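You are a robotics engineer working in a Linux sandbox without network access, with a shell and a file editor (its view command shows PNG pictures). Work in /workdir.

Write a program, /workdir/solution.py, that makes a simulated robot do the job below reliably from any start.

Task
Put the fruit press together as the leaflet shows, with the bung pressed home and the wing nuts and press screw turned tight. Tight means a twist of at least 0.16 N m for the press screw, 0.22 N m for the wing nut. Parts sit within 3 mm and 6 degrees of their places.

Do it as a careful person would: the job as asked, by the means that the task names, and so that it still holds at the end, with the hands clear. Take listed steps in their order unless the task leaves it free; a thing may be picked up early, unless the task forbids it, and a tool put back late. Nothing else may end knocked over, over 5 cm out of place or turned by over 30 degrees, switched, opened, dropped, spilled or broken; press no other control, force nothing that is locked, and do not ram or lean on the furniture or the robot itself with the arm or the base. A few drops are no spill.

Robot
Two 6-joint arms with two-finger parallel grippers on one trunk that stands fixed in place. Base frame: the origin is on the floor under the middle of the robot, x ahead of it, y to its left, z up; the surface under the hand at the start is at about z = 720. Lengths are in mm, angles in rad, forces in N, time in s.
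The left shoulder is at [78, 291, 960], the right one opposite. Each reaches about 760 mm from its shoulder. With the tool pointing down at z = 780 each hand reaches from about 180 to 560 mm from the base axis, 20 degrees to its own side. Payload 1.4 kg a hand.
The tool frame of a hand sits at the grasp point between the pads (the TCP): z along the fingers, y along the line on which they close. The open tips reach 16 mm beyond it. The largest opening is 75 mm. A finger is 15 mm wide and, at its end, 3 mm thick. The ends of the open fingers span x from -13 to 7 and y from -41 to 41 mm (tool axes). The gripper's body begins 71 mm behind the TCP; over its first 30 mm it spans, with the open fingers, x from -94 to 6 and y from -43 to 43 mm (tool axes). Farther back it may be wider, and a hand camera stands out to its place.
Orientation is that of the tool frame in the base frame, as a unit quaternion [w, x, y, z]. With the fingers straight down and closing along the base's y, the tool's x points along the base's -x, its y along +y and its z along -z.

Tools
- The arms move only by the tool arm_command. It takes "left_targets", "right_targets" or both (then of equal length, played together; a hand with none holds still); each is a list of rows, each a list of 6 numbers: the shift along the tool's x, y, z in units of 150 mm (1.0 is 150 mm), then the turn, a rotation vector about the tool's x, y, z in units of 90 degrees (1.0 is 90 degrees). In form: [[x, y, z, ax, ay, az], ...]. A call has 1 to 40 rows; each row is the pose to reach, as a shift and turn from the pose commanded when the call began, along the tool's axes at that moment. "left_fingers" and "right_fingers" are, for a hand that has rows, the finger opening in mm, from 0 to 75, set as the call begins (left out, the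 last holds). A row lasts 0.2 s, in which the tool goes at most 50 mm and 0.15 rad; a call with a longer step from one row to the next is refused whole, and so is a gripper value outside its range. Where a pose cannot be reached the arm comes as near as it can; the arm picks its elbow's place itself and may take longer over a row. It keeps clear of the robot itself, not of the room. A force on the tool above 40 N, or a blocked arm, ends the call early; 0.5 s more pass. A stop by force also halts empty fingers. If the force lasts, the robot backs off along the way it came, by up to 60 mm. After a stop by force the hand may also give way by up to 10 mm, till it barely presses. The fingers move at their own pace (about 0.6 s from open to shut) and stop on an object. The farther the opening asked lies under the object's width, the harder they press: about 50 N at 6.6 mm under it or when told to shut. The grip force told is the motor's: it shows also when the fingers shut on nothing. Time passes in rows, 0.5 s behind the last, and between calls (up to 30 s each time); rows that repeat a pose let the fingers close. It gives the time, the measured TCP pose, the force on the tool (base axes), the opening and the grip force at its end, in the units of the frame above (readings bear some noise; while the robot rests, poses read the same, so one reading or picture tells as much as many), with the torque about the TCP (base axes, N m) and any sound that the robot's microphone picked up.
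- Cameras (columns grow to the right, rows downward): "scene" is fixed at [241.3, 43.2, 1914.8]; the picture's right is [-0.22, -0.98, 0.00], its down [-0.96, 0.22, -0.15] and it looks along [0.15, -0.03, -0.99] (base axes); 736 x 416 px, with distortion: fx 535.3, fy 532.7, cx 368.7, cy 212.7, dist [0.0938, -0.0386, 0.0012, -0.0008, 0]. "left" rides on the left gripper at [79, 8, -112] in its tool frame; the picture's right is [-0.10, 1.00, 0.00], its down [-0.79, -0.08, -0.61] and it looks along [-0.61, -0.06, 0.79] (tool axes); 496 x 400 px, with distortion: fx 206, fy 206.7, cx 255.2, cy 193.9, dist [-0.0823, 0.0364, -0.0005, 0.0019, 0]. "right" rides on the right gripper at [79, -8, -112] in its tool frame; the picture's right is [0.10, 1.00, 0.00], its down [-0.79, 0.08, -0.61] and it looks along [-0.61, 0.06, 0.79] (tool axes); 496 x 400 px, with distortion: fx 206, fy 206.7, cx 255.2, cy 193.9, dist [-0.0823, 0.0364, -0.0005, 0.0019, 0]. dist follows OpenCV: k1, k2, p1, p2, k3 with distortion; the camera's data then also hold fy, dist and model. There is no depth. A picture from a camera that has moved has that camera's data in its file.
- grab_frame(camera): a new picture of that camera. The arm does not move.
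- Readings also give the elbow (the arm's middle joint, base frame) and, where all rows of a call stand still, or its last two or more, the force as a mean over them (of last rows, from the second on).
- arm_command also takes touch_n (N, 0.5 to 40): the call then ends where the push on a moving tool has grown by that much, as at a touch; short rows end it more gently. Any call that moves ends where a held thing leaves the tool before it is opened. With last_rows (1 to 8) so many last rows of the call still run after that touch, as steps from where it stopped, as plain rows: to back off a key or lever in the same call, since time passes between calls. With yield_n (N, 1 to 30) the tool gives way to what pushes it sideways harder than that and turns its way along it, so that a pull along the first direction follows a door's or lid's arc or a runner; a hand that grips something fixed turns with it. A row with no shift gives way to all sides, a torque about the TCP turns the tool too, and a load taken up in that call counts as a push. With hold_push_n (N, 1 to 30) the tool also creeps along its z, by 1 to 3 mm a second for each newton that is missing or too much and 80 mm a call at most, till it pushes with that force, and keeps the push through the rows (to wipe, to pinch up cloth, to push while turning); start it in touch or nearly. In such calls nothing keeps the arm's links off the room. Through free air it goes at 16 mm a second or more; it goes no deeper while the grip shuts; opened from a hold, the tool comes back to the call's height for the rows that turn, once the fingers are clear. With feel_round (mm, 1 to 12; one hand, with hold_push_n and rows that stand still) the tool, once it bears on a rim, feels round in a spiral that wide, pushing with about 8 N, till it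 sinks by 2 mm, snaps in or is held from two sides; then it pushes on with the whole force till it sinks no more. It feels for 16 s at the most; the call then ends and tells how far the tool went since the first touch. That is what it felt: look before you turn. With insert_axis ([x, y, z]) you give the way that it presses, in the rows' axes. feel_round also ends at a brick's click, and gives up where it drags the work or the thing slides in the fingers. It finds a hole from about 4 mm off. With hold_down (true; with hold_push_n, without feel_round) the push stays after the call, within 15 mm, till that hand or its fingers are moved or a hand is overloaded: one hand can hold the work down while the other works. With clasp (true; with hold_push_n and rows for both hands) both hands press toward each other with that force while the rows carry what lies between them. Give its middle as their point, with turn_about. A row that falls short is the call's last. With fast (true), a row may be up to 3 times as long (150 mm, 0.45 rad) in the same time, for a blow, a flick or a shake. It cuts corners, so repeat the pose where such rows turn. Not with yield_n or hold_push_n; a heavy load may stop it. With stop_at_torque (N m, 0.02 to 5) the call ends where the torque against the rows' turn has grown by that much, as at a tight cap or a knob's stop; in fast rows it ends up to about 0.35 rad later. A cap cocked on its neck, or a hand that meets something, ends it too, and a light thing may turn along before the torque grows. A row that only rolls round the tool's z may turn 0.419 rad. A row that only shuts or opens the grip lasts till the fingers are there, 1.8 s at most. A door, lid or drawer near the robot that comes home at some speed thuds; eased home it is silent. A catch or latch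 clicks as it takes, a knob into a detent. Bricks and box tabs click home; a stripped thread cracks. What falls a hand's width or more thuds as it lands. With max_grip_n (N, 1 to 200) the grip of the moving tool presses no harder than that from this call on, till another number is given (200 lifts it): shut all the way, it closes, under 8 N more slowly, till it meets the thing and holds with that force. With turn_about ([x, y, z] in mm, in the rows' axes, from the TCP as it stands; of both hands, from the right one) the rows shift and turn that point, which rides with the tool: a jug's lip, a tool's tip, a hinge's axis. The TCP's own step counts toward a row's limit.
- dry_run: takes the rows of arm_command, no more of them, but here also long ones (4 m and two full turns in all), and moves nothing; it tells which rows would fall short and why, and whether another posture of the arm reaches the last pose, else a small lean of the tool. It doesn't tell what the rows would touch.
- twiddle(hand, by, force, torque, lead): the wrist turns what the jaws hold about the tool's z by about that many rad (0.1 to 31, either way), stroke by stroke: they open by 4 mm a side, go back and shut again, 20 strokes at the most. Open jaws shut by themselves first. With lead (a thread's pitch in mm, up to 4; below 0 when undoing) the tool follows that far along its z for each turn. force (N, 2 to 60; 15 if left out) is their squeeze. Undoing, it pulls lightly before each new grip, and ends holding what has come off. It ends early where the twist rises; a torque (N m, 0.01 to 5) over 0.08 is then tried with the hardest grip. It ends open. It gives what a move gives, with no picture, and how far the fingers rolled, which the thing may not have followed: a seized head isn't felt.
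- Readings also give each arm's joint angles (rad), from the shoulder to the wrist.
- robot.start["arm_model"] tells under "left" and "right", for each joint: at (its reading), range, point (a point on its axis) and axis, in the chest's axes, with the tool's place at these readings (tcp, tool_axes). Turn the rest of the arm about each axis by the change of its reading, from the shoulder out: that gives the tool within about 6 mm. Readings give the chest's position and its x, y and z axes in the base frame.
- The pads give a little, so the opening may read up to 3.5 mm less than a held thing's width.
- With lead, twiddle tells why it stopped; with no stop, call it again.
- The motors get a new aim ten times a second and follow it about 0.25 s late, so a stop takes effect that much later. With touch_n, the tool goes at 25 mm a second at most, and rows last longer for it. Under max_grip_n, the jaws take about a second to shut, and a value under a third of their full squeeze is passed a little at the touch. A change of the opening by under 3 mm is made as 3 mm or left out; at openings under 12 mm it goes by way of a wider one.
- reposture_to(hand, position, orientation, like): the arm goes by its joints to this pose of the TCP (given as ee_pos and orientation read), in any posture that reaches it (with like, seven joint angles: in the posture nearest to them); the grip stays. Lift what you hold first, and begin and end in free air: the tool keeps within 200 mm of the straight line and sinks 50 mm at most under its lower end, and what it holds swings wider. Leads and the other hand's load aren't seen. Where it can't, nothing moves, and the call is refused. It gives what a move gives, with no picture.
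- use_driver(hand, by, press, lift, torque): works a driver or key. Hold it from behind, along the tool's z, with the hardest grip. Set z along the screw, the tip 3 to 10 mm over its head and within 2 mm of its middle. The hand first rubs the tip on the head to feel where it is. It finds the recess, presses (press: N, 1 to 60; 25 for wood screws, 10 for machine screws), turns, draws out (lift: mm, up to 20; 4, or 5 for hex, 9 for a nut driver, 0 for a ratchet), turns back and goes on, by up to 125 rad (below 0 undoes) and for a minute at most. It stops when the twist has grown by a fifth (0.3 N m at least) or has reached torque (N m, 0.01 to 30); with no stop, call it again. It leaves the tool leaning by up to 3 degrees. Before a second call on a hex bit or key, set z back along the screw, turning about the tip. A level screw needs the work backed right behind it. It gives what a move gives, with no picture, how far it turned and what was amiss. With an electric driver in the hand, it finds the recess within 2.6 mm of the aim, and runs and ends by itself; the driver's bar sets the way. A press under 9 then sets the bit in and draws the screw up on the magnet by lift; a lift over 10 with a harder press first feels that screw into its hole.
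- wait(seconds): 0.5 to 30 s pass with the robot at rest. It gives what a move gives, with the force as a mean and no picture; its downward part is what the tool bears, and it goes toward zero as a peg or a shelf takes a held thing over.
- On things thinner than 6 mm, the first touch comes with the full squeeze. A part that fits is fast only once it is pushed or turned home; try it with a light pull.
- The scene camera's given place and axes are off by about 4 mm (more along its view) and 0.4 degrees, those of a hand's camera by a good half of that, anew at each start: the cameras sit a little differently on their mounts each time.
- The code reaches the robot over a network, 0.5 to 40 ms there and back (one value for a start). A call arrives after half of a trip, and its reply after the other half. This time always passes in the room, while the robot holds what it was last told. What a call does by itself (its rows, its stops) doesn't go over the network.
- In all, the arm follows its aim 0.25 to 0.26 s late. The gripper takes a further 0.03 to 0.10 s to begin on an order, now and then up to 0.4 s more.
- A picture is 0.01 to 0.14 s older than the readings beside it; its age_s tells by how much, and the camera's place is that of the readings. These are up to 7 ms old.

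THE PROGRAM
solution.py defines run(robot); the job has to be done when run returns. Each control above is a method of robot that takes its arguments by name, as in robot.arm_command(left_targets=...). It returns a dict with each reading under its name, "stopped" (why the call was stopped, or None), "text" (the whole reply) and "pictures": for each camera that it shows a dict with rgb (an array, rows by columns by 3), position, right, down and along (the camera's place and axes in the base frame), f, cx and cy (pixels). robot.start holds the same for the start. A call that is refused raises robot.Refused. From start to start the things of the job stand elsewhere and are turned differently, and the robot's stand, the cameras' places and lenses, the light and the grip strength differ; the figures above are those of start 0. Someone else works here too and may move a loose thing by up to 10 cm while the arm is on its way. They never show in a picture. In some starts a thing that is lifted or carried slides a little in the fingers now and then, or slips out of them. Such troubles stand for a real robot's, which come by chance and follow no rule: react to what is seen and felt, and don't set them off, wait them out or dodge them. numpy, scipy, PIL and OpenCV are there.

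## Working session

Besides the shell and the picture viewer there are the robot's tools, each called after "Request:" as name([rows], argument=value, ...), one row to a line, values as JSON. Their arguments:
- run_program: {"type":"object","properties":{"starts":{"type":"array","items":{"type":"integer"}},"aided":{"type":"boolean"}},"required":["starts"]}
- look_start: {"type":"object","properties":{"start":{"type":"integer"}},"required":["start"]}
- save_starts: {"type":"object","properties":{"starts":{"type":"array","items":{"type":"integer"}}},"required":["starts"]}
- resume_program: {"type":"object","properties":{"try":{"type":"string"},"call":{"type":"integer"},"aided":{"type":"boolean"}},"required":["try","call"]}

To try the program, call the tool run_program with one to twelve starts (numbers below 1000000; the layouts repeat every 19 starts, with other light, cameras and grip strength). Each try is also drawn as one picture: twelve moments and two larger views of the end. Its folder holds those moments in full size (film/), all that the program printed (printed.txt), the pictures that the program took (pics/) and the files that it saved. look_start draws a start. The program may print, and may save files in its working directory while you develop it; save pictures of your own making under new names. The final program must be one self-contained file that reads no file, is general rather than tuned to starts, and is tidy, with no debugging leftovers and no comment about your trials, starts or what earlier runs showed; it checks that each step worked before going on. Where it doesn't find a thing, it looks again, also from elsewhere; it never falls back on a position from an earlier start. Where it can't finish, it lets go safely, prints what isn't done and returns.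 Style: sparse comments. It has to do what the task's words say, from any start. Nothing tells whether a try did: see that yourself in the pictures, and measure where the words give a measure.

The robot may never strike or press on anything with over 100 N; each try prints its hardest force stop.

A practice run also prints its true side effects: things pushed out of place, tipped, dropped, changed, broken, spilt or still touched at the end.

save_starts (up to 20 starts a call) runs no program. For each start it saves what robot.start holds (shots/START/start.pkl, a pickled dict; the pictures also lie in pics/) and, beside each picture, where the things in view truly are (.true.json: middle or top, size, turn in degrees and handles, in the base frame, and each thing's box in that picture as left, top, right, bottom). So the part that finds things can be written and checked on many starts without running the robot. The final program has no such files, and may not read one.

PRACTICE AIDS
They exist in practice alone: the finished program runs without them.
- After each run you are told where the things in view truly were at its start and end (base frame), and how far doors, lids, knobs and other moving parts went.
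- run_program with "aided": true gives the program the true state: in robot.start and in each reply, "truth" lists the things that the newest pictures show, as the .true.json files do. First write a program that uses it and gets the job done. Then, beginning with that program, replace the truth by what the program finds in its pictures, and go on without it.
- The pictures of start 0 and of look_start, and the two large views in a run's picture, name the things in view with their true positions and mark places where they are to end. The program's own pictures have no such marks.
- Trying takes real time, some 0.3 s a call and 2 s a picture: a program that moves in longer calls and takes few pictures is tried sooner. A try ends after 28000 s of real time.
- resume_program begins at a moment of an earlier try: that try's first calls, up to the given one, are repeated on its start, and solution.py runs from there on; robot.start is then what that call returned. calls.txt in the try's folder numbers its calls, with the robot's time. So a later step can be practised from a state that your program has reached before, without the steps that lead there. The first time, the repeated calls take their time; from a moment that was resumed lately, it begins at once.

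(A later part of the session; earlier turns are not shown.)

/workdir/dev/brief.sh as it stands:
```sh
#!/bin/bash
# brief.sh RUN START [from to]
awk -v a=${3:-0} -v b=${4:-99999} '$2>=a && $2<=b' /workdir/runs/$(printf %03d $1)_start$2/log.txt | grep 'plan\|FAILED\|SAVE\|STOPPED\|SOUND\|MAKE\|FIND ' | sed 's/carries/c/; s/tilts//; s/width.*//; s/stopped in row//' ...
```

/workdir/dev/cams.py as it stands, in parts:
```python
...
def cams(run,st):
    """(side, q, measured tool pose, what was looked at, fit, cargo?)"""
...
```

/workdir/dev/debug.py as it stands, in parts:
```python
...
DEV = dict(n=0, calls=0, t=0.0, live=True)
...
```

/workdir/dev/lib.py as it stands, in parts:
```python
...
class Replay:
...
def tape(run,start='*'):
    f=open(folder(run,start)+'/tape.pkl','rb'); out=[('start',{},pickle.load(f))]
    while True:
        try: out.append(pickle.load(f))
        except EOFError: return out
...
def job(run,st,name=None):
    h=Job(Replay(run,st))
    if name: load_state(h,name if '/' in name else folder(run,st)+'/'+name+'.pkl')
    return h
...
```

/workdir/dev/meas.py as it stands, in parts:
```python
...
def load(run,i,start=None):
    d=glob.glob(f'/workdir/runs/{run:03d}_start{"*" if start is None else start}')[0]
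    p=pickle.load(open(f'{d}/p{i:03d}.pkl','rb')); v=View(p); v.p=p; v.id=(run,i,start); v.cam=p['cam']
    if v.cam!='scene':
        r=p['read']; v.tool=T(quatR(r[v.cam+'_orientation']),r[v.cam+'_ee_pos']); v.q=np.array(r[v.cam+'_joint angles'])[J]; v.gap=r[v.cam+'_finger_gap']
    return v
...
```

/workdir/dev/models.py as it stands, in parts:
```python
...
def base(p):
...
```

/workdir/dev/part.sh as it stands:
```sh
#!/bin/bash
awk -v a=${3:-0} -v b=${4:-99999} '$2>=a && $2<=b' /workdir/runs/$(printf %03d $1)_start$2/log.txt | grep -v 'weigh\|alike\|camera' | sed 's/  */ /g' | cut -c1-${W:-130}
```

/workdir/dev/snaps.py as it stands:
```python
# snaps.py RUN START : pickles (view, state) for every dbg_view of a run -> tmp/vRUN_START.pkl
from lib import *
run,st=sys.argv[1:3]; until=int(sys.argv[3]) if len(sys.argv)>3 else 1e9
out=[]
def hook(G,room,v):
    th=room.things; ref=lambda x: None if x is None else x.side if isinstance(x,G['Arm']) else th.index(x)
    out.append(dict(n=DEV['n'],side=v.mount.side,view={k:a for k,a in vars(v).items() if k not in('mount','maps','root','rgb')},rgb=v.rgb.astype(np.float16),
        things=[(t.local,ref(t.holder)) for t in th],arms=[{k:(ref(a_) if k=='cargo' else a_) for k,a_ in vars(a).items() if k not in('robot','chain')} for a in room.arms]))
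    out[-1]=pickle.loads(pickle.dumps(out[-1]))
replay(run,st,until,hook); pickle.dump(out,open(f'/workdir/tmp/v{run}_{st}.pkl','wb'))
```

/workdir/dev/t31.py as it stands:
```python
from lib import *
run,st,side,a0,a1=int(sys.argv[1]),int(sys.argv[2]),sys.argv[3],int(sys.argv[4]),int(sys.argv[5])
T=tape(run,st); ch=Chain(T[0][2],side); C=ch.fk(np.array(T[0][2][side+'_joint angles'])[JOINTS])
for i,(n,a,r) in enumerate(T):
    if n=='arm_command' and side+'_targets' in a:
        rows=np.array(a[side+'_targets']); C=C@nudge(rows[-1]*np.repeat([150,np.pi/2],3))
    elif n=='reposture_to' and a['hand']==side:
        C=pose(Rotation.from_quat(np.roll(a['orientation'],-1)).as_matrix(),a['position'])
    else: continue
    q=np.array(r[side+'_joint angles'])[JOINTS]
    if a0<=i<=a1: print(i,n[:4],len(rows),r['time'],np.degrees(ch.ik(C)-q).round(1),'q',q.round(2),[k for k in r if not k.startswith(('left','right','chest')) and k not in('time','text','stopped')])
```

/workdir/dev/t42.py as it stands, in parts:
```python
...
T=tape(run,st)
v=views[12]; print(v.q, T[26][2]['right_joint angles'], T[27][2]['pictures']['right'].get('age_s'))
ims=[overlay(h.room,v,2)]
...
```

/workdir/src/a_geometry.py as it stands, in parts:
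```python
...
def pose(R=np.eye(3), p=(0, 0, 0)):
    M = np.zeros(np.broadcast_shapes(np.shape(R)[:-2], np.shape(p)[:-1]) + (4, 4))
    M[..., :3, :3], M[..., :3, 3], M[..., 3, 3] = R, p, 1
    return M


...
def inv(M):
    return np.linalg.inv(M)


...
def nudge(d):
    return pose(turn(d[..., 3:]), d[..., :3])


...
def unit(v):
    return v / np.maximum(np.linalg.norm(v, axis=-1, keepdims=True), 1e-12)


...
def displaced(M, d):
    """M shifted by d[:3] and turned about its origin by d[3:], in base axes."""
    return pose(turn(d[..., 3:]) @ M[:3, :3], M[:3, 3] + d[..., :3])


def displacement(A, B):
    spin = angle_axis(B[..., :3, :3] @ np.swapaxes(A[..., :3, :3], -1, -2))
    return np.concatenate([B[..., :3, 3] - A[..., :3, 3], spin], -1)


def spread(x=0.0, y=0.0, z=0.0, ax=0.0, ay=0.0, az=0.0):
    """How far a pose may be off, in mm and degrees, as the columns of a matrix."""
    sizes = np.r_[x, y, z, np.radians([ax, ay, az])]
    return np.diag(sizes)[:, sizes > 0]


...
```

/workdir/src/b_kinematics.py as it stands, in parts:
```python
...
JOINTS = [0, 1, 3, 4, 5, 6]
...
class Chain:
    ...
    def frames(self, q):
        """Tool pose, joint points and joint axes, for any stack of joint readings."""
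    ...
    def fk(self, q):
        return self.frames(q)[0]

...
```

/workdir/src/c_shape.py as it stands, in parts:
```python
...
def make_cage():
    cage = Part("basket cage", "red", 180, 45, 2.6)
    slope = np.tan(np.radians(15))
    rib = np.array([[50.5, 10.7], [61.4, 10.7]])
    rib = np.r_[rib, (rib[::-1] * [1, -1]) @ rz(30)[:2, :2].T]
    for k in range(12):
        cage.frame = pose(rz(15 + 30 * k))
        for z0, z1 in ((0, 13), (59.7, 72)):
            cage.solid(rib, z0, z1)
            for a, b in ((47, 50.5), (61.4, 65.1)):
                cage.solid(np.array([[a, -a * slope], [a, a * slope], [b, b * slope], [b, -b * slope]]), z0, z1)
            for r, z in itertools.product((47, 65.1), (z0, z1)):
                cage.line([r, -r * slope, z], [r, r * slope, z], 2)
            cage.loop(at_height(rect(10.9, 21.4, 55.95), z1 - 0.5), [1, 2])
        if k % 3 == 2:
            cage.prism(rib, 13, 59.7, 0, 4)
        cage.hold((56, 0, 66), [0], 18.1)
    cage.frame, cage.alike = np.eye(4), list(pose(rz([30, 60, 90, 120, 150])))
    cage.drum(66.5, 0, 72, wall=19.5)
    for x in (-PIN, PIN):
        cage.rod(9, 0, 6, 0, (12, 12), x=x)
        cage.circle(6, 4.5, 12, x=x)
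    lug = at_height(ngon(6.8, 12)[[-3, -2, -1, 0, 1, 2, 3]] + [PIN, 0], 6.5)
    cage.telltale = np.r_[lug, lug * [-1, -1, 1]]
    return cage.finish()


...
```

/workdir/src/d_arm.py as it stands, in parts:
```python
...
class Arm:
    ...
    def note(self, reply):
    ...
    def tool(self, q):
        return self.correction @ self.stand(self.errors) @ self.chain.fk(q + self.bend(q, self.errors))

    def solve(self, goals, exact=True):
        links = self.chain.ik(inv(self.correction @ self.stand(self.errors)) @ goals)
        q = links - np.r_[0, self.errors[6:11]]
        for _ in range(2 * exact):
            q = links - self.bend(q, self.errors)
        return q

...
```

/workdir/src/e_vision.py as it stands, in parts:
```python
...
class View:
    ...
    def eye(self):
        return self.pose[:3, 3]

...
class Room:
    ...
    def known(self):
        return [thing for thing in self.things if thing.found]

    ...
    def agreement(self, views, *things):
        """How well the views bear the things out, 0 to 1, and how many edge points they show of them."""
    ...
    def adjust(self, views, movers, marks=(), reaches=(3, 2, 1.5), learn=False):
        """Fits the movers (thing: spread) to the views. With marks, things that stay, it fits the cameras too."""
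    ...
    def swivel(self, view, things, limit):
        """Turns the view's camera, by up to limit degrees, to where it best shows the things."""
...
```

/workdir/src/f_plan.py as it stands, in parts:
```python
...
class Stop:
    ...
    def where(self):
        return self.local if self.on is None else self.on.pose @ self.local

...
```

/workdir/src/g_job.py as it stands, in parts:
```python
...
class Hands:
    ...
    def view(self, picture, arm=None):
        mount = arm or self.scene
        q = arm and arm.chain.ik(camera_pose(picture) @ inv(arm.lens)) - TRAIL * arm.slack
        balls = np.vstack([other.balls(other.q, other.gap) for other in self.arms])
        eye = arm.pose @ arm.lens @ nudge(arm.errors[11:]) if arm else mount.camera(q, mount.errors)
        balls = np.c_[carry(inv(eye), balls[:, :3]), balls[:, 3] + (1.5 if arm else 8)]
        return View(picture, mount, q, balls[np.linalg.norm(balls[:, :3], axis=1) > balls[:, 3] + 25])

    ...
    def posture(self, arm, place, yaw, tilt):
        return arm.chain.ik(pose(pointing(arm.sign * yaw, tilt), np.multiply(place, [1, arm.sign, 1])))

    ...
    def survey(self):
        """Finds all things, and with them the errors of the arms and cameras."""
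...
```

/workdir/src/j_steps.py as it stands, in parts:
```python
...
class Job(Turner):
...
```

View /workdir/tmp/a.png

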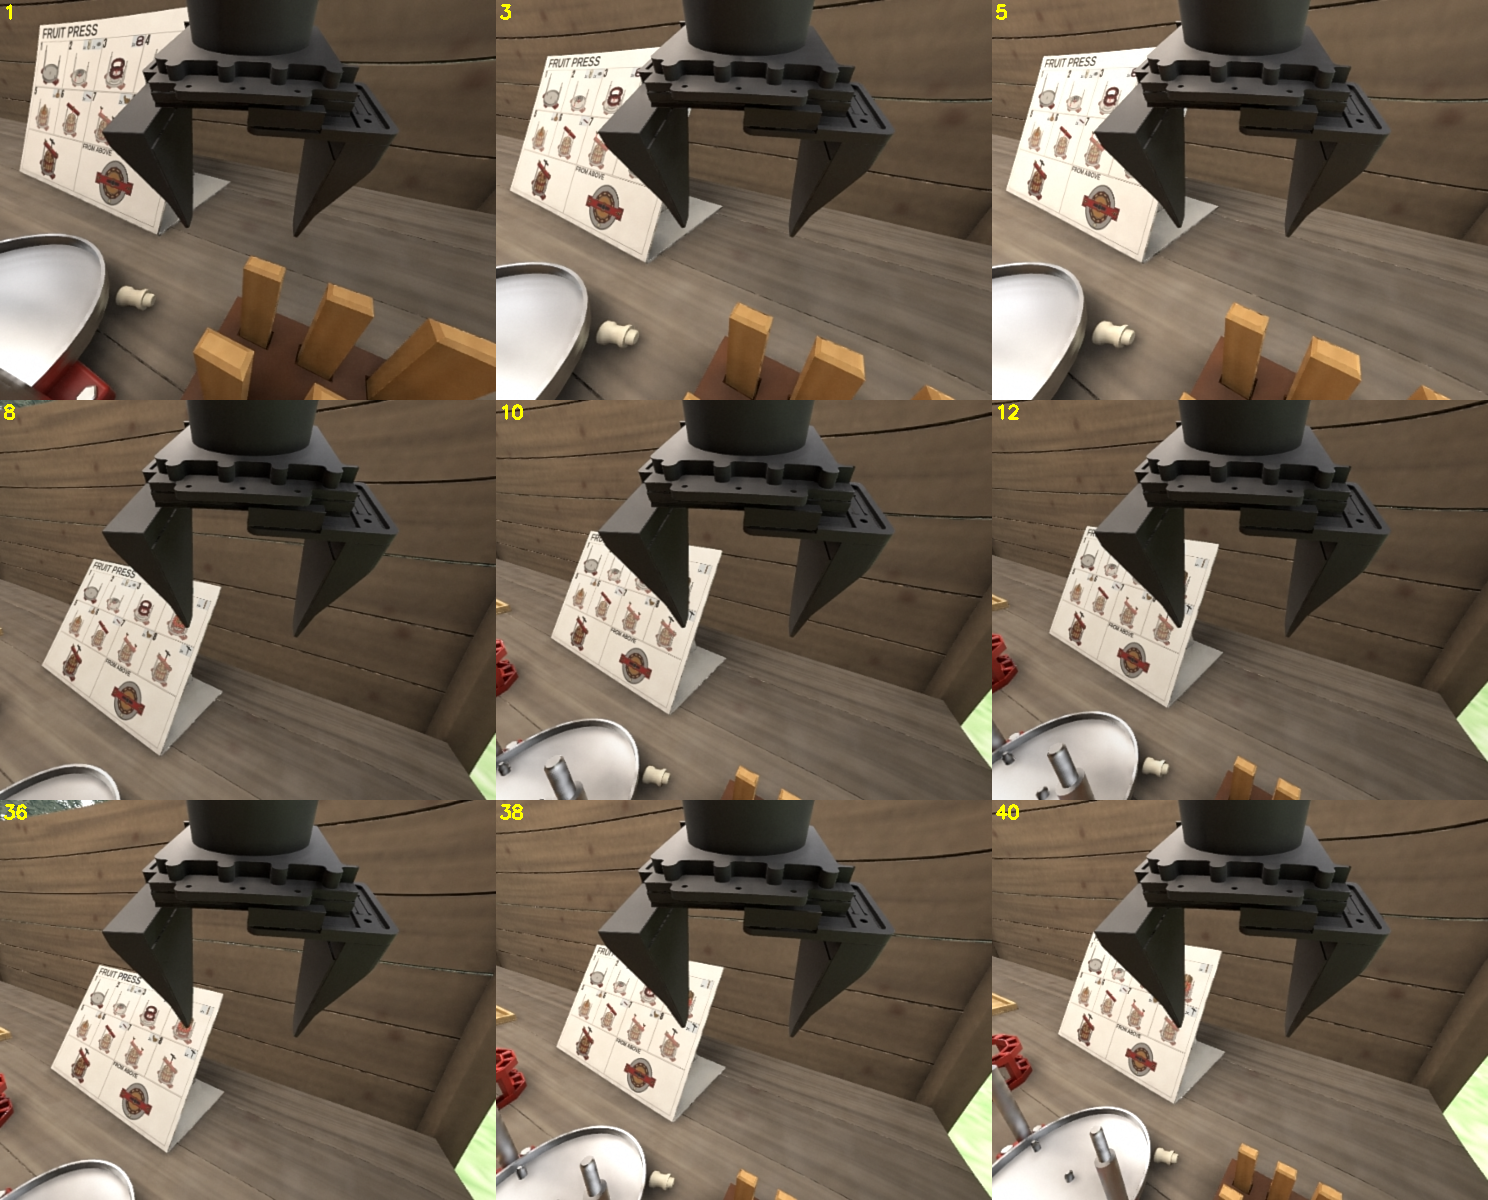

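```bash
cd /workdir/dev; cat > t44.py <<'E'
from lib import *
import io
Hands.find=lambda *a:None
h=Job(Replay(46,18)); DEV['log']=io.StringIO(); h.survey()
room=h.room; arm=h.right
class Free:
    side='right'; jitter=spread(10,10,10,3,3,3); correction=np.eye(4); errors=np.zeros(6); doubt=np.eye(6)*1e-6
    def __init__(s,M,tone): s.M=M; s.tone=tone
    def camera(s,q,e): return displaced(s.M,e)
T=tape(47,18); rng=np.random.default_rng(0)
for i,(n,a,r) in enumerate(T):
    if n in('wait','arm_command','start') : arm.note(r); last=r
    if n!='grab_frame': continue
    w=h.view(r['pictures']['right'],arm); res=[]
    for d3 in np.radians(np.arange(-20,12,2.)):
      for d2 in np.radians([-3,0,3]):
        w.pose=arm.camera(w.q+[0,d2,d3,0,0,0],arm.errors)
        w.mount=Free(w.pose.copy(),arm.tone); room.swivel(w,room.known(),2.5)
        room.adjust([w],{},room.known(),reaches=(6,4,3,2))
        res.append((np.prod(room.agreement([w],*room.known())),w.pose))
    w.pose=max(res,key=lambda r:r[0])[1]; w.mount=Free(w.pose.copy(),arm.tone); room.adjust([w],{},room.known(),reaches=(6,4,4,3,3,2,1.5))
    arm.correction=np.eye(4); q=arm.solve(w.pose@inv(arm.lens@nudge(arm.errors[11:])))
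    print(i,'fit %.2f %d'%room.agreement([w],*room.known()),'read',w.q,'true-read',np.degrees(q-w.q).round(1),last['right_contact_force'],flush=True)
E
time python3 t44.py
```

```text
1 fit 0.49 267 read [ 0.16  1.12  0.6   0.86  1.47 -0.13] true-read [ 0.4 -1.3 10.2 -1.7  0.9  0.7] [-5.5, -0.3, -0.4]
3 fit 0.53 172 read [ 0.16  1.13  0.59  0.87  1.47 -0.13] true-read [ 0.4 -4.7 11.6 -5.4  0.8  0.8] [-4.4, -0.8, -0.7]
5 fit 0.54 172 read [ 0.16  1.13  0.59  0.87  1.47 -0.13] true-read [ 0.4 -4.6 11.5 -5.3  0.8  0.8] [-4.9, -1.4, 0.6]
8 fit 0.14 796 read [ 0.17  0.7   0.88  0.96  1.47 -0.13] true-read [-0.3  1.5  8.3  1.6 -2.3 -0. ] [3.7, 0.5, 0.8]
10 fit 0.69 205 read [ 0.17  0.7   0.88  0.94  1.47 -0.13] true-read [ 0.2 -1.6  4.2 -3.2  0.4  0.5] [3.8, -0.2, 1.0]
12 fit 0.64 259 read [ 0.17  0.7   0.89  0.94  1.47 -0.14] true-read [ 0.2 -1.4  4.6 -3.2  0.4  0.6] [3.6, 0.6, 2.0]
15 fit 0.90 81 read [ 0.16  0.83  0.65  0.89  1.47 -0.13] true-read [ 1.  -3.9  9.7 -4.3  2.   0.9] [-5.5, -1.0, -1.8]
17 fit 0.91 73 read [ 0.16  0.83  0.65  0.89  1.47 -0.13] true-read [ 0.9 -4.8 10.2 -5.5  1.9  0.9] [-4.8, -0.6, -2.8]
19 fit 0.90 73 read [ 0.16  0.83  0.65  0.89  1.47 -0.13] true-read [ 1.  -4.8 10.1 -5.4  2.   0.8] [-4.8, -0.4, -1.8]
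22 fit 0.89 69 read [ 0.16  0.87  0.57  0.92  1.47 -0.13] true-read [ 1.  -4.2  9.1 -4.3  1.8  0.8] [-4.0, -1.0, -0.7]
24 fit 0.90 69 read [ 0.16  0.87  0.57  0.92  1.47 -0.13] true-read [ 1.  -4.3  9.4 -4.5  1.7  0.8] [-4.0, -0.1, -2.1]
26 fit 0.90 69 read [ 0.16  0.87  0.57  0.92  1.47 -0.13] true-read [ 1.  -4.3  9.4 -4.5  1.8  0.8] [-3.1, -1.1, -0.9]
29 fit 0.94 70 read [ 0.16  0.89  0.53  0.88  1.47 -0.13] true-read [  1.   -6.4  17.7 -11.3   0.7   1. ] [-4.6, -0.1, -1.9]
31 fit 0.94 70 read [ 0.16  0.89  0.53  0.88  1.47 -0.13] true-read [  1.   -6.6  17.9 -11.4   0.7   1. ] [-4.6, -1.0, -2.0]
33 fit 0.94 71 read [ 0.16  0.89  0.53  0.88  1.47 -0.13] true-read [ -0.2  -9.5  21.6 -11.7   0.3  -0.1] [-4.5, -0.7, -0.9]
36 fit 0.15 847 read [ 0.16  0.6   1.01  0.94  1.48 -0.13] true-read [0.  1.9 5.7 2.4 2.7 0.8] [3.8, 0.6, 0.7]
38 fit 0.67 252 read [ 0.16  0.59  1.01  0.93  1.48 -0.13] true-read [ 0.6 -1.1  1.1 -2.6  0.5  0.6] [3.9, 1.4, 1.4]
40 fit 0.67 390 read [ 0.16  0.59  1.02  0.93  1.48 -0.13] true-read [ 0.5 -0.7  2.9 -2.1  0.5  0.6] [3.9, 0.4, 0.8]
real	1m4.526s
user	1m3.620s
sys	0m0.930s
```

```bash
cd /workdir/dev; cat > t45.py <<'E'
from cams import *
rows=[]
for run,st in ((46,8),(46,14),(46,12),(46,5),(46,13),(44,10),(44,15),(44,3),(44,11),(45,0),(45,4),(45,9),(45,8)):
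    h,D=cams(run,st); T=tape(run,st)
    for s,q,M,w,f,i in D:
        arm=getattr(h,s); arm.correction=np.eye(4)
        js=[j for j in range(max(i-6,0),i) if T[j][0]=='arm_command']
        if len(js)<2: continue
        q0=np.array(T[js[-2]][2][s+'_joint angles'])[JOINTS]
        d=displacement(arm.tool(q),M)*np.repeat([1,57.3],3)
        pitch=d[3:]@arm.chain.frames(q)[2][2]
        rows.append((run,st,s=='left',i,q[2],q[2]-q0[2],pitch,np.linalg.norm(d[:3]),f,arm.errors[8]*57.3))
    del T
R=np.array(rows); np.save('/workdir/tmp/R.npy',R)
np.set_printoptions(threshold=9999)
print(len(R)); S=R[R[:,4]<0.8]; print(S[np.argsort(S[:,4])][:30])
print(R[np.argsort(-np.abs(R[:,6]))][:12])
E
time python3 t45.py
```

```text
1512
[[  46.      8.      0.   1295.      0.33   -1.26   -0.15    1.19  482.56   -2.45]
 [  44.     15.      0.   1129.      0.51   -1.21    0.13    3.24  109.09   -0.3 ]
 [  45.      0.      1.    704.      0.53   -0.17   -0.05    0.86   32.24    2.18]
 [  44.     15.      0.    905.      0.56   -0.3     0.18    2.44  528.03   -0.3 ]
 [  44.     11.      0.    310.      0.58   -0.11    0.08    3.34  407.46   -1.67]
 [  44.     15.      1.    242.      0.59   -1.02    0.06    2.46   82.36   -0.67]
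 [  46.      8.      1.    337.      0.6    -0.97    0.03    2.4    13.87    0.58]
 [  46.      8.      0.    437.      0.62   -0.37    0.15    2.86  246.     -2.45]
 [  46.      8.      0.    262.      0.63   -0.43    0.05    2.84  255.64   -2.45]
 [  44.     11.      0.    266.      0.64   -0.43    0.07    2.08  228.21   -1.67]
 [  44.      3.      1.    251.      0.64   -0.95    0.      1.3    13.84    0.28]
 [  44.     15.      0.    357.      0.64   -0.1     0.03    3.43  127.68   -0.3 ]
 [  46.     14.      1.    732.      0.65   -0.28   -0.08    4.47  240.37   -1.58]
 [  44.      3.      0.    421.      0.65   -0.14    0.08    3.08  171.85    1.71]
 [  46.     14.      0.    261.      0.66   -0.97    0.08    1.87   61.41   -2.96]
 [  44.     15.      0.    327.      0.66   -0.4     0.02    2.85  260.66   -0.3 ]
 [  46.      5.      0.    334.      0.66   -0.41    0.12    0.63  331.1     2.25]
 [  44.     15.      0.    269.      0.66   -0.93    0.01    1.15  351.57   -0.3 ]
 [  44.     11.      0.    292.      0.66   -0.11    0.17    2.79  131.07   -1.67]
 [  46.      8.      0.    289.      0.67   -0.47    0.12    3.98  123.44   -2.45]
 [  44.     15.      0.    223.      0.67   -0.47    0.13    3.12  170.29   -0.3 ]
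 [  46.      8.      1.    177.      0.68   -0.93    0.26    2.66  141.27    0.58]
 [  44.      3.      0.    236.      0.68   -0.13    0.11    2.65  169.24    1.71]
 [  44.     10.      0.    198.      0.68   -0.92   -0.04    1.56    1.64   -0.02]
 [  46.      5.      0.    304.      0.68   -0.13    0.07    2.3   215.89    2.25]
 [  46.      5.      0.    570.      0.69   -0.92    0.04    0.93   93.66    2.25]
 [  46.      8.      1.   1422.      0.69   -0.57    0.02    0.9    31.99    0.58]
 [  45.      4.      0.    837.      0.69   -0.94    0.1     1.39  156.82   -2.28]
 [  44.     11.      0.    183.      0.69   -0.89    0.13    2.56   32.38   -1.67]
 [  46.     13.      0.     27.      0.69   -0.9     0.01    2.01   51.81    4.06]]
[[  46.     14.      0.   1106.      1.17   -0.03   -0.52    4.61  329.22   -2.96]
 [  46.     14.      0.   1087.      1.16    0.03   -0.51    4.44  328.99   -2.96]
 [  46.     14.      0.   1118.      1.1    -0.11   -0.51    4.38  369.49   -2.96]
 [  44.     15.      0.   1142.      0.75   -0.27    0.48    3.86  195.84   -0.3 ]
 [  46.     14.      0.   1100.      1.15   -0.04   -0.48    4.65  319.01   -2.96]
 [  46.     14.      0.   1094.      1.14   -0.05   -0.46    4.69  328.21   -2.96]
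 [  46.     14.      1.    949.      1.25    0.44   -0.46    2.36  455.25   -1.58]
 [  44.     15.      0.   1133.      0.72    0.01    0.45    4.51  173.61   -0.3 ]
 [  45.      4.      1.    175.      1.13   -0.11    0.43    2.02  192.61    1.65]
 [  46.     14.      1.    927.      1.24    0.43   -0.43    2.38  456.53   -1.58]
 [  46.     14.      1.    970.      1.26    0.4    -0.43    2.53  462.49   -1.58]
 [  45.      9.      1.    372.      1.48    0.68   -0.43    1.23  318.63    1.5 ]]
real	0m4.181s
user	0m2.741s
sys	0m1.259s
```

```bash
cd /workdir/dev; cat > t46.py <<'E'
from cams import *
from scipy.optimize import least_squares
for run,st,side in ((46,8,'right'),(46,14,'right'),(46,14,'left'),(46,5,'right'),(46,8,'left'),(46,12,'right'),(44,15,'right')):
    h,D=cams(run,st); arm=getattr(h,side); arm.correction=np.eye(4)
    D=[d for d in D if d[0]==side and d[4]>150 and d[3] in('{}','rack','basket cage','stave')]
    Q=np.array([d[1] for d in D]); M=np.array([d[2] for d in D])@arm.lens@nudge(arm.errors[11:])
    tilt=np.degrees(np.arccos(-arm.chain.fk(Q)[:,2,2]))
    print(run,st,side,len(D),'tilt',np.percentile(tilt,[0,25,50,75,100]).round(),'J1',Q[:,0].min().round(2),Q[:,0].max().round(2))
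    for name,s1,s2 in(('A',30,.5),('B',.5,30),('AB',30,30)):
        sd=np.r_[s1,s1,s1,np.radians([1,1,1,1,1,6,4,4]),s2,s2,s2,np.radians([.15]*3)]
        def f(x): return np.r_[(displacement(arm.camera(Q,x*sd),M)*np.repeat([1/1.,57.3/.15],3)).ravel(),x]
        r=least_squares(f,np.zeros(17)); print('  ',name,np.sqrt((r.fun[:-17].reshape(-1,6)**2).mean(0)),(r.x*sd*np.repeat([1,57.3,1,57.3],[3,8,3,3]))[:14].round(1))
E
time python3 t46.py
```

```text
46 8 right 57 tilt [22. 38. 40. 44. 63.] J1 0.02 1.06
   A [0.63 0.53 0.52 0.56 0.68 0.97] [-20.3   0.6   0.5  -0.2  -1.2   0.1   0.8  -0.2  -2.9   0.3  -2.2   0.2  -0.1   0.2]
   B [1.45 1.83 1.16 0.73 0.81 0.98] [-7.5 -1.3 -0.5 -0.3 -1.2  0.8 -1.4  2.3 -3.2  0.2 -1.7  3.2 -4.6 -0.6]
   AB [0.62 0.52 0.52 0.56 0.68 0.97] [-20.2   0.2   1.7  -0.2  -1.2   0.1   0.9  -0.2  -2.9   0.3  -2.3   0.5  -1.1   0.5]
46 14 right 103 tilt [17. 23. 29. 37. 55.] J1 -0.02 0.86
   A [0.73 0.85 0.5  0.5  0.96 1.05] [-17.    2.9  -1.6  -0.2  -0.5  -0.2  -0.1   0.1  -3.3  -1.   -2.2   0.4   0.5   1.6]
   B [1.35 1.14 0.81 0.55 1.09 1.09] [-10.5   1.3  -1.6  -0.2  -0.6   0.2  -1.2   2.1  -4.1  -1.   -2.    1.4   0.4   1.4]
   AB [0.69 0.88 0.49 0.5  0.96 1.05] [-17.2   2.6  -1.1  -0.2  -0.5  -0.2  -0.    0.1  -3.3  -1.   -2.3   0.7   0.3   1.9]
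46 14 left 42 tilt [18. 23. 23. 27. 37.] J1 -0.02 0.65
   A [0.67 0.73 0.45 0.52 0.84 0.61] [-16.   -1.3   0.5   0.3  -1.3  -0.2   0.7  -0.5  -1.5   2.   -1.    0.8  -1.3  -2.8]
   B [0.82 1.24 1.36 0.71 0.9  0.62] [-3.5  0.9 -0.   0.3 -1.2 -1.  -1.4  1.5 -1.5  2.1 -0.1  0.3 -6.7 -3.5]
   AB [0.4  0.46 0.39 0.54 0.87 0.59] [-15.7  -2.3  -0.4   0.2  -1.2  -0.3   0.9  -0.6  -1.7   2.2  -0.8   2.    0.2  -5.4]
46 5 right 65 tilt [17. 23. 32. 40. 58.] J1 -0.08 0.89
   A [0.52 0.59 0.52 0.52 0.64 1.04] [ 7.2 -6.5  0.6 -0.3 -0.8 -0.2  0.5  0.4  1.6 -1.5  4.7  0.6  0.7  1. ]
   B [0.84 0.97 0.49 0.62 0.76 1.06] [ 3.3 -3.1 -0.2 -0.3 -0.7 -0.6  0.9 -0.3  1.8 -1.4  4.1 -0.1  2.2  0.5]
   AB [0.5  0.58 0.52 0.52 0.64 1.04] [ 7.2 -6.6  0.1 -0.3 -0.8 -0.2  0.4  0.4  1.6 -1.5  4.5  1.   1.2  1. ]
46 8 left 72 tilt [ 5. 20. 36. 42. 66.] J1 -0.27 0.86
   A [0.52 0.54 0.57 0.84 0.85 0.95] [-4.3  3.1 -1.2  0.1 -0.9  0.3  0.3  0.1  0.4 -1.1  2.9  0.8  0.4  0.2]
   B [0.67 0.61 0.64 0.88 0.83 0.93] [-2.8  2.2 -1.   0.1 -0.9  0.3 -0.   0.8  0.1 -1.1  3.   1.1  0.8 -0. ]
   AB [0.52 0.53 0.56 0.83 0.85 0.95] [-4.3  3.1 -1.3  0.1 -0.9  0.3  0.3  0.1  0.4 -1.1  3.1  1.3  0.5  0.1]
46 12 right 102 tilt [14. 21. 30. 34. 57.] J1 -0.1 0.85
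   A [0.58 0.53 0.64 0.54 0.59 1.3 ] [-5.5  1.8  1.6 -0.2 -0.7  0.4  0.4 -0.1 -1.   1.   1.4 -0.4 -0.6 -2.7]
   B [0.71 0.54 0.71 0.55 0.6  1.29] [-2.9  1.1  0.  -0.2 -0.7  0.5  0.   0.4 -1.1  1.   1.6 -0.2 -0.1 -3.4]
   AB [0.54 0.51 0.63 0.55 0.59 1.3 ] [-5.3  2.4 -0.  -0.2 -0.7  0.3  0.4 -0.2 -1.   1.   1.4 -0.7  0.4 -3.5]
44 15 right 92 tilt [20. 35. 40. 45. 55.] J1 0.03 0.94
   A [0.78 0.66 0.49 0.77 0.62 1.1 ] [-5.2 -5.6  2.8 -0.2 -0.7 -0.6  0.9 -0.4 -0.7 -0.4 -2.3 -0.6 -0.4 -0.1]
   B [0.99 0.75 0.59 0.78 0.64 1.09] [-2.9 -3.2 -0.2 -0.3 -0.7 -0.7  0.2  0.1 -0.5 -0.4 -2.3 -0.7 -0.4 -1. ]
   AB [0.78 0.65 0.49 0.77 0.62 1.1 ] [-5.3 -5.7  3.9 -0.2 -0.7 -0.6  0.9 -0.4 -0.7 -0.4 -2.2 -0.8 -1.2  0. ]
real	0m3.006s
user	0m2.857s
sys	0m0.088s
```

```bash
cd /workdir/dev; cat > t47.py <<'E'
from cams import *
rows=[]
RS=[(46,8),(46,14),(46,12),(46,5),(46,13),(44,10),(44,15),(44,3),(44,11),(45,0),(45,4),(45,9),(24,18),(24,16),(24,17),(22,1),(22,6),(23,7),(21,2)]
for run,st in RS:
    try: h=job(run,st,'survey')
    except Exception as e: print(run,st,e); continue
    b=h.base.pose; ty=min((110,60,10,-40),key=lambda y:abs(y-b[1,3])); off=np.array([495-b[0,3],ty-b[1,3],720-b[2,3]])
    S=Replay(run,st).start
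    for side in('left','right'):
        arm=getattr(h,side); arm.correction=np.eye(4); q=np.array(S[side+'_joint angles'])[JOINTS]
        e=(arm.tool(q)-arm.chain.fk(q))[:3,3]+off
        rows.append(np.r_[st,side=='left',arm.errors[:3]+off,np.degrees(arm.errors[3:11]),e,off])
R=np.array(rows); np.set_printoptions(precision=1,threshold=9999); print(R)
np.save('/workdir/tmp/E.npy',R); print(R.mean(0)); print(R.std(0))
E
python3 t47.py
```

```text
[[  8.    1.    3.9   4.   -0.5   0.1  -0.9   0.2   0.2   0.1   0.6  -1.    3.1   0.2   0.9   0.9   7.1   0.5  -0.4]
 [  8.    0.  -10.5   1.6  -1.8  -0.1  -1.1   0.2   0.2   0.   -2.4   0.4  -2.2  -2.7  -5.7  -1.1   7.1   0.5  -0.4]
 [ 14.    1.   -7.3  -5.5   2.2   0.   -1.   -0.2   0.2   0.   -1.6   2.   -1.   -1.3   0.2   3.1   5.3  -3.4  -0.2]
 [ 14.    0.   -9.7  -0.4  -0.8  -0.1  -0.6  -0.   -0.   -0.   -3.   -0.9  -2.1   1.9   2.7  -1.5   5.3  -3.4  -0.2]
 [ 12.    1.    3.5   5.3   3.1   0.2  -0.5   0.3   0.1   0.    0.4  -2.    2.1  -0.4   1.5   2.9   1.5  -3.2  -0. ]
 [ 12.    0.   -3.8   0.8   0.6  -0.   -0.7   0.2   0.1   0.   -0.8   1.1   1.4  -3.3  -2.1   0.9   1.5  -3.2  -0. ]
 [  5.    1.   -5.   -8.    0.2  -0.1  -0.9  -0.1   0.   -0.   -1.1   1.7  -3.7  -0.7  -0.5   1.4   2.3  -0.4   0.2]
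 [  5.    0.   10.7  -6.2  -3.2  -0.   -0.8  -0.1   0.2   0.1   2.2  -1.3   4.6   4.9   6.2  -2.2   2.3  -0.4   0.2]
 [ 13.    1.    1.   -0.1   0.7   0.   -0.8  -0.4   0.1   0.   -0.4   0.7  -2.2   1.8   0.5   0.5  -5.    2.1   0.1]
 [ 13.    0.   14.9   2.6  -4.1  -0.2  -0.7  -0.3   0.2   0.1   4.1  -0.4  -3.1   0.6  10.9  -1.2  -5.    2.1   0.1]
 [ 10.    1.   -8.4  -1.8   0.2   0.1  -0.9   0.2   0.1  -0.   -3.   -1.   -3.6   3.5  -1.4   0.5   2.7   1.1  -0. ]
 [ 10.    0.    5.7  -3.5  -2.1  -0.   -0.7   0.    0.1   0.   -0.   -0.6   2.1   6.5  -0.3  -2.2   2.7   1.1  -0. ]
 [ 15.    1.   -1.4   3.7  -1.    0.2  -0.8   0.4   0.1   0.   -0.7  -2.7  -2.7  -3.6  -0.9   0.   -0.6   8.7   0.1]
 [ 15.    0.   -3.7   4.1  -0.6  -0.1  -0.7  -0.5   0.1   0.   -0.3  -0.3  -2.1  -2.4   2.   -0.3  -0.6   8.7   0.1]
 [  3.    1.    1.2  -2.4  -1.3   0.2  -0.8  -0.4   0.    0.    0.3   1.6  -1.1   0.6   1.6  -0.6  -0.3  -2.6  -0.4]
 [  3.    0.    7.7  -1.5  -1.8   0.2  -0.7   0.4   0.1   0.    1.7   0.9   1.1   0.7   1.6  -0.2  -0.3  -2.6  -0.4]
 [ 11.    1.   -4.4   1.2  -1.6   0.1  -1.    0.    0.1   0.   -1.4  -0.6   0.5  -0.8  -3.6  -0.9  -5.4   3.5  -0.2]
 [ 11.    0.   -8.2   0.4  -0.5  -0.2  -0.8  -0.4   0.1   0.   -1.7  -1.1   0.2  -2.   -1.7  -0.8  -5.4   3.5  -0.2]
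 [  0.    1.    8.   -3.2  -2.7   0.1  -0.8  -0.2   0.    0.1   2.2   1.4  -3.2   0.4   6.1  -0.2   2.8   6.    0.5]
 [  0.    0.   -3.    4.1  -3.2  -0.   -0.9  -0.    0.1   0.1  -0.9  -0.1  -4.2  -0.7  -0.9  -2.7   2.8   6.    0.5]
 [  4.    1.    6.3  -4.8   0.1   0.1  -0.8  -0.3   0.2   0.1   1.7   2.2   0.7  -1.3  -0.6   2.6  -2.4  -4.3  -0.2]
 [  4.    0.   -8.   -1.4  -1.4   0.2  -0.4   0.2  -0.   -0.   -2.3   0.3   2.2   1.3   1.   -2.5  -2.4  -4.3  -0.2]
 [  9.    1.    5.4  -2.   -1.7   0.1  -0.6  -0.1   0.1   0.1   1.5   1.3   0.6  -1.4   1.   -0.    1.   -4.   -0.3]
 [  9.    0.    7.   -5.8  -4.1   0.   -1.4  -0.1   0.2   0.1   1.4  -1.7   2.5  -0.5  -0.1   0.4   1.   -4.   -0.3]
 [ 18.    1.    6.5   4.3  -0.6   0.1  -0.8  -0.    0.2   0.1   1.2  -1.2  -1.9   0.9   2.    1.4   4.9  -1.5   0.3]
 [ 18.    0.   24.1   3.7  -7.6  -0.4  -1.2   0.2   0.2   0.2   6.4   0.9  -2.4   1.8  19.5  -0.9   4.9  -1.5   0.3]
 [ 16.    1.    5.3   3.2  -1.4   0.1  -0.9   0.2   0.2   0.1   0.6  -1.5   0.1   0.    2.1  -0.5   2.7  -1.4   0.1]
 [ 16.    0.    2.6   2.5  -3.5  -0.   -1.1   0.3   0.2   0.1   0.5   1.   -0.7  -0.3   0.   -1.6   2.7  -1.4   0.1]
 [ 17.    1.    4.9  -2.9  -0.5   0.   -0.9   0.1   0.1   0.1   1.4   0.1  -0.4   0.1   1.8   0.8  -1.   -3.8   0. ]
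 [ 17.    0.   11.3  -6.5  -4.5   0.1  -1.   -0.4   0.1   0.1   2.4  -3.1  -0.9  -0.9  -2.1   0.1  -1.   -3.8   0. ]
 [  1.    1.   -8.9  -0.6   0.9   0.2  -0.9   0.1   0.   -0.   -2.2  -0.1  -0.6  -0.1  -0.2   1.8  -2.6  -0.1  -0.3]
 [  1.    0.   -4.2   2.1  -1.6   0.   -0.8  -0.1   0.   -0.   -1.   -0.3  -2.5  -1.8  -2.8  -2.2  -2.6  -0.1  -0.3]
 [  6.    1.   12.8  -1.4  -3.4   0.2  -1.   -0.1   0.3   0.1   3.4   0.7  -0.7  -2.5   0.4   0.5   1.7  -1.1  -0.8]
 [  6.    0.   -0.9  -5.6  -5.1   0.9  -0.    0.3  -0.1  -0.   -1.    1.3   1.2   3.7  -7.4  -6.2   1.7  -1.1  -0.8]
 [  7.    1.   -4.6  -1.6  -0.3  -0.   -0.8  -0.1  -0.   -0.   -1.4   0.9   0.9   0.6  -4.2  -0.1   4.   -4.2  -0.1]
 [  7.    0.   15.9   2.3  -3.7  -0.2  -0.8   0.1   0.1   0.1   3.5   1.1  -3.3   1.5   6.2   0.6   4.   -4.2  -0.1]
 [  2.    1.    9.7   5.2  -1.6   0.1  -0.7   0.4   0.1   0.1   2.5  -2.1   2.3  -1.    7.2   0.4   7.6   0.5  -0.1]
 [  2.    0.   13.3   2.8  -2.4  -0.2  -0.9  -0.1   0.3   0.1   2.8  -1.1  -6.3   6.    8.2  -1.3   7.6   0.5  -0.1]]
[ 9.   0.5  2.4 -0.3 -1.6  0.  -0.8 -0.   0.1  0.1  0.4 -0.1 -0.7  0.3  1.3 -0.3  1.4 -0.4 -0.1]
[5.5 0.5 8.3 3.7 2.  0.2 0.2 0.2 0.1 0.1 2.1 1.3 2.3 2.3 4.7 1.7 3.6 3.5 0.3]
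```

```bash
cd /workdir/dev; cat > t48.py <<'E'
from cams import *
R=np.load('/workdir/tmp/E.npy'); R=R[~((R[:,0]==6)&(R[:,1]==0))]
hand=np.where(R[:,1]>0,1,-1)
X=np.c_[np.ones(len(R)),R[:,10],R[:,11]*hand,R[:,7],R[:,6]+.8,R[:,12]*hand]
for k in range(3):
    c=np.linalg.lstsq(X,R[:,2+k],rcond=None)[0]; print('xyz'[k],c,(R[:,2+k]-X@c).std())
h=job(46,8,'survey')
for arm in h.arms:
    arm.errors=np.zeros(17); q=h.posture(arm,(400,300,900),0,0); print(arm.chain.hand,q)
    for j in (3,4,5,6,7,8,9,10):
        a=arm.tool(q); arm.errors[j]=np.radians(1); print(j,(arm.tool(q)-a)[:3,3],end='; '); arm.errors[j]=0
    print()
rows=[]
for run,st in ((46,8),(46,14),(46,12),(46,5),(46,13),(44,10),(44,15),(44,3),(44,11),(45,0),(45,4),(45,9),(45,8)):
    h,D=cams(run,st); b=h.base.pose; ty=min((110,60,10,-40),key=lambda y:abs(y-b[1,3])); off=np.array([495-b[0,3],ty-b[1,3],0])
    for s,q,M,w,f,i in D:
        arm=getattr(h,s); arm.correction=np.eye(4); sh=arm.errors[:3]+off
        P=arm.chain.frames(q)[1]; u=unit(P[3]-P[1]); c=np.cos(q[2]+arm.chain.crook)+sh@u/129
        d=displacement(arm.tool(q),M)*np.repeat([1,57.3],3)
        rows.append((run,st,i,q[2],sh@u,129*(1-c),np.arccos(min(c,1)),d[:3]@u,d[3:]@arm.chain.frames(q)[2][2],f))
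R=np.array(rows); np.set_printoptions(precision=2); print(R[np.argsort(R[:,5])][:25])
for a,b in((0,10),(10,15),(15,20),(20,30),(30,50),(50,200)):
    S=R[(R[:,5]>a)&(R[:,5]<b)&(R[:,9]>100)]; print(a,b,len(S),S[:,7].mean().round(1),S[:,7].std().round(1))
E
python3 t48.py
```

```text
x [ 0.75  3.92  0.13  2.16  0.63 -0.1 ] 1.5431461355044382
y [ 0.12 -0.02 -3.07 -7.63  0.2   0.7 ] 0.8711414528945083
z [-1.08 -0.52 -0.22 -1.02  3.56 -0.07] 1.3180887120802334
-1.0 [-0.    0.46  1.57  1.11  1.57 -0.  ]
3 [0.   1.08 0.01]; 4 [-1.14  0.   -5.91]; 5 [-0.05  5.92  0.  ]; 6 [-1.13  0.   -5.56]; 7 [-5.22  0.   -3.45]; 8 [-4.18  0.    0.83]; 9 [0.   2.9  0.03]; 10 [ 0.01 -0.77 -0.  ]; 
1.0 [0.   0.46 1.57 1.11 1.57 0.  ]
3 [0.   1.08 0.01]; 4 [-1.13  0.   -5.91]; 5 [-0.05  5.92  0.  ]; 6 [-1.13 -0.   -5.56]; 7 [-5.22 -0.   -3.45]; 8 [-4.18 -0.    0.83]; 9 [ 0.   -2.9   0.02]; 10 [0.01 0.77 0.  ]; 
[[  46.     13.     27.      0.69   13.52   -0.65    0.     -1.76    0.01   51.81]
 [  45.      0.    704.      0.53    5.57   -0.31    0.      0.23   -0.05   32.24]
 [  46.     13.     29.      0.76   14.8     2.02    0.18   -2.57    0.     28.94]
 [  44.     15.   1129.      0.51   -0.28    4.78    0.27    0.02    0.13  109.09]
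 [  46.      5.    570.      0.69    6.42    6.21    0.31    0.08    0.04   93.66]
 [  44.     10.    198.      0.68    5.89    6.49    0.32    1.35   -0.04    1.64]
 [  46.      8.    337.      0.6     0.9     7.46    0.34   -1.05    0.03   13.87]
 [  44.     15.    905.      0.56   -0.97    7.54    0.34    0.97    0.18  528.03]
 [  46.      5.    304.      0.68    4.79    7.68    0.35   -0.86    0.07  215.89]
 [  44.      3.    236.      0.68    4.08    8.13    0.36   -1.43    0.11  169.24]
 [  46.      8.   1295.      0.33   -7.78    8.29    0.36   -1.08   -0.15  482.56]
 [  44.      3.    421.      0.65    2.57    8.31    0.36   -1.48    0.08  171.85]
 [  44.      3.    251.      0.64    2.01    8.39    0.36   -0.24    0.     13.84]
 [  45.      9.    586.      0.7     4.31    9.11    0.38   -2.08   -0.08   65.55]
 [  46.      5.    334.      0.66    2.      9.17    0.38   -0.16    0.12  331.1 ]
 [  44.     15.    357.      0.64    0.79    9.62    0.39   -0.19    0.03  127.68]
 [  45.      9.    170.      0.73    4.38   10.84    0.41   -1.23    0.15  119.3 ]
 [  44.     15.    327.      0.66   -0.03   11.17    0.42   -1.      0.02  260.66]
 [  44.     15.    242.      0.59   -3.37   11.24    0.42   -0.8     0.06   82.36]
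 [  44.      3.    203.      0.71    2.02   12.08    0.44   -0.37    0.16  136.51]
 [  46.      5.    294.      0.8     7.54   12.11    0.44   -0.83   -0.02  318.81]
 [  44.      3.    226.      0.78    6.03   12.11    0.44   -0.35    0.13  405.14]
 [  46.      8.    988.      0.7     1.36   12.23    0.44   -2.34   -0.01   44.88]
 [  45.      0.    489.      0.78    6.16   12.24    0.44   -1.47    0.03   56.98]
 [  46.      8.    177.      0.68   -0.24   12.32    0.44   -0.46    0.26  141.27]]
0 10 8 -0.5 0.8
10 15 21 -0.9 0.8
15 20 34 -0.7 0.8
20 30 87 -0.9 0.7
30 50 312 -0.8 0.7
50 200 753 -0.7 0.9
```

```bash
cd /workdir; W=170 dev/part.sh 46 13 38 100 | grep -v ' try ' | head -24; echo; dev/brief.sh 46 5 | tail -16 | head -8; cd dev; python3 t31.py 46 13 right 25 40;  python3 t31.py 46 5 right 568 590
```

```text
25/11 40 align left 0.62 [[ 0.55 0.86 0.58 0.81 0.71 0. 0.52] [286. 73. 165. 111. 99. 0. 47. ]]
25/11 40 align left 0.66 [[ 0.6 0.88 0.49 0.9 0.74 0.81 0.69] [286. 80. 200. 133. 56. 95. 34. ]]
25/11 40 align left 0.61 [[ 0.51 0.87 0.56 0.82 0.54 0.82 0. ] [250. 67. 316. 137. 27. 88. 0. ]]
25/11 40 align left 0.64 [[ 0.57 0.84 0. 0.83 0.7 0. 0.8 ] [209. 84. 0. 19. 72. 0. 54. ]]
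25/11 40 align left 0.69 [[ 0.62 0.88 0. 0.88 0.13 0. 0.73] [183. 60. 0. 111. 5. 0. 53. ]]
25/11 40 align right 0.61 [[ 0.6 0.89 0.5 0.78 0.57 0. 0.82] [275. 79. 274. 136. 54. 0. 30. ]]
25/11 40 align right 0.70 [[ 0.67 0.86 0.61 0.95 0.82 0. 0. ] [277. 64. 313. 137. 71. 0. 0. ]]
25/11 40 align right 0.70 [[ 0.62 0.91 0.43 0.89 0. 0.81 0. ] [202. 47. 24. 139. 0. 96. 0. ]]
25/11 40 align right 0.73 [[ 0.65 0.87 0. 0.91 0.83 0. 0.78] [237. 55. 0. 139. 60. 0. 44. ]]
25/11 40 align right 0.71 [[ 0.64 0.81 0. 0.88 0.83 0. 0.84] [229. 50. 0. 117. 51. 0. 48. ]]
25/11 40 leaflet leaflet[693.8 329.3 720.0 yaw -4.2 slant 0.0] (np.float64(0.5350267336022664), 502)
25/11 40 SURVEY base[500.0 107.9 719.9 yaw -0.3 slant 0.0] rack[543.3 -147.8 720.4 yaw -0.5 slant 0.0] basket cage[524.6 431.0 719.8 yaw 153.5 slant 0.0] cross beam[400.1
25/11 40 plan bung 5.01 carries 1 right tilts (hd 22 tilt 35) (hd 112 tilt 35) width 20.66 to [315.7 5.2 729.0 yaw 15.5 slant 90.0]
27/12 71 spot bung[680.1 -167.1 729.1 yaw -71.5 slant 90.0] 0.64 50 0.84
29/13 74 spot bung[680.0 -166.4 729.1 yaw -70.4 slant 90.0] 0.35 39 0.31
35/13 81 at grasp [-0.66 0.65 -1.11]
36/13 82 on table [-0.88 0.02 3.36] 2.01
38/13 85 gap 16.20 20.66 [-2.9 1.36 -0.3 ]
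38/13 85 FAILED the way is out of reach
38/13 85 FAILED the way is out of reach
38/13 85 FAILED the way is out of reach
38/13 85 FAILED the way is out of reach
38/13 85 FAILED the way is out of reach
38/13 85 FAILED the way is out of reach

475/98 797 plan stave 4.86 c 2 right  (hd 1 tilt 15) (hd 1 tilt 15) 
496/103 828 plan stave 2.85 c 1 right  (hd 90 tilt 30) (hd 45 tilt 30) 
521/109 863 SAVE 14 staves
521/109 863 plan press ram 2.00 c 1 left  (hd -42 tilt 25) (hd -45 tilt 25) 
567/118 929 SAVE 15 press ram
567/118 929 plan wing nut 3.64 c 1 right  (hd 45 tilt 40) (hd 45 tilt 40) 
581/120 954 FAILED the way is out of reach
581/120 954 FAILED the way is out of reach
25 arm_ 20 39.6 [-0.7 -0.9  0.8  0.5 -0.8 -0.9] q [-0.85  0.09  1.59  1.39  1.52 -0.67] []
26 arm_ 19 71.2 [ 0.3  1.5 -1.1 -1.2 -0.9  0.4] q [ 0.1   1.1   0.69  0.74  1.12 -0.  ] []
28 arm_ 8 73.6 [-0.3  1.5 -1.2 -1.  -0.7 -0.5] q [ 0.08  1.26  0.75  0.53  1.08 -0.06] []
30 arm_ 3 75.0 [-0.2  1.9 -1.8  1.2 -0.7 -0.2] q [ 0.08  1.28  0.72  0.56  1.07 -0.09] []
31 arm_ 3 76.2 [-0.   0.7 -0.4 -0.5  0.6  0.6] q [ 0.08  1.28  0.71  0.54  1.08 -0.07] []
32 arm_ 3 77.3 [-0.1  0.4 -0.7  1.1  0.2  0.4] q [ 0.09  1.28  0.71  0.56  1.08 -0.07] []
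33 arm_ 3 78.5 [-0.  -0.4 -0.5 -0.2 -0.8  0.2] q [ 0.09  1.29  0.74  0.54  1.07 -0.07] []
34 arm_ 5 80.0 [ 0.5  1.7 -1.6 -1.   0.7 -0.3] q [ 0.09  1.33  0.72  0.51  1.08 -0.08] []
35 arm_ 3 81.2 [ 0.1  0.6 -0.6 -0.8 -0.9  0.6] q [ 0.09  1.33  0.72  0.5   1.08 -0.08] []
36 arm_ 3 82.3 [ 0.4  1.8  0.8 -0.2  0.6  0.4] q [ 0.09  1.34  0.72  0.5   1.08 -0.07] []
37 arm_ 1 83.8 [0.4 1.8 0.4 0.3 0.4 0.2] q [ 0.09  1.34  0.72  0.49  1.08 -0.07] []
38 arm_ 2 84.9 [ 0.   0.3 -0.2  0.   0.   0.1] q [ 0.09  1.33  0.72  0.49  1.08 -0.07] []
569 arm_ 23 940.6 [ 0.2  2.7 -3.   0.5 -0.6  0.6] q [ 0.4   1.1   0.69  0.64  1.34 -0.38] []
571 arm_ 8 943.0 [ 0.3  0.8  0.6 -1.4  0.8  0.7] q [ 0.4   1.26  0.83  0.38  1.34 -0.38] []
573 arm_ 3 944.3 [-0.3  2.2 -2.8  2.2 -0.7 -0.6] q [ 0.39  1.27  0.78  0.4   1.29 -0.43] []
574 arm_ 3 945.5 [-0.1  1.  -1.1  0.4  0.8 -0.1] q [ 0.39  1.27  0.76  0.4   1.3  -0.43] []
575 arm_ 3 946.6 [-0.1  2.  -0.8  0.6  0.4 -0.1] q [ 0.4   1.28  0.76  0.4   1.3  -0.43] []
576 arm_ 6 948.3 [-0.1  1.7 -1.4  0.4 -0.7 -0.4] q [ 0.39  1.34  0.74  0.36  1.29 -0.44] []
577 arm_ 3 949.4 [ 0.   1.  -1.8  2.2 -0.3  0.5] q [ 0.39  1.34  0.73  0.37  1.29 -0.43] []
578 arm_ 3 950.6 [-0.   0.6 -1.6  1.4 -0.1 -0.6] q [ 0.4   1.34  0.73  0.38  1.29 -0.44] []
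579 arm_ 3 951.8 [-0.1  2.   1.2 -0.7 -0.4 -0.5] q [ 0.39  1.35  0.72  0.38  1.29 -0.44] []
580 arm_ 1 953.3 [-0.1  1.9  1.3 -0.3 -0.5 -0.5] q [ 0.39  1.35  0.72  0.38  1.29 -0.44] []
581 arm_ 2 954.2 [-0.   0.  -0.2  0.4  0.   0. ] q [ 0.39  1.35  0.72  0.38  1.29 -0.44] []
```

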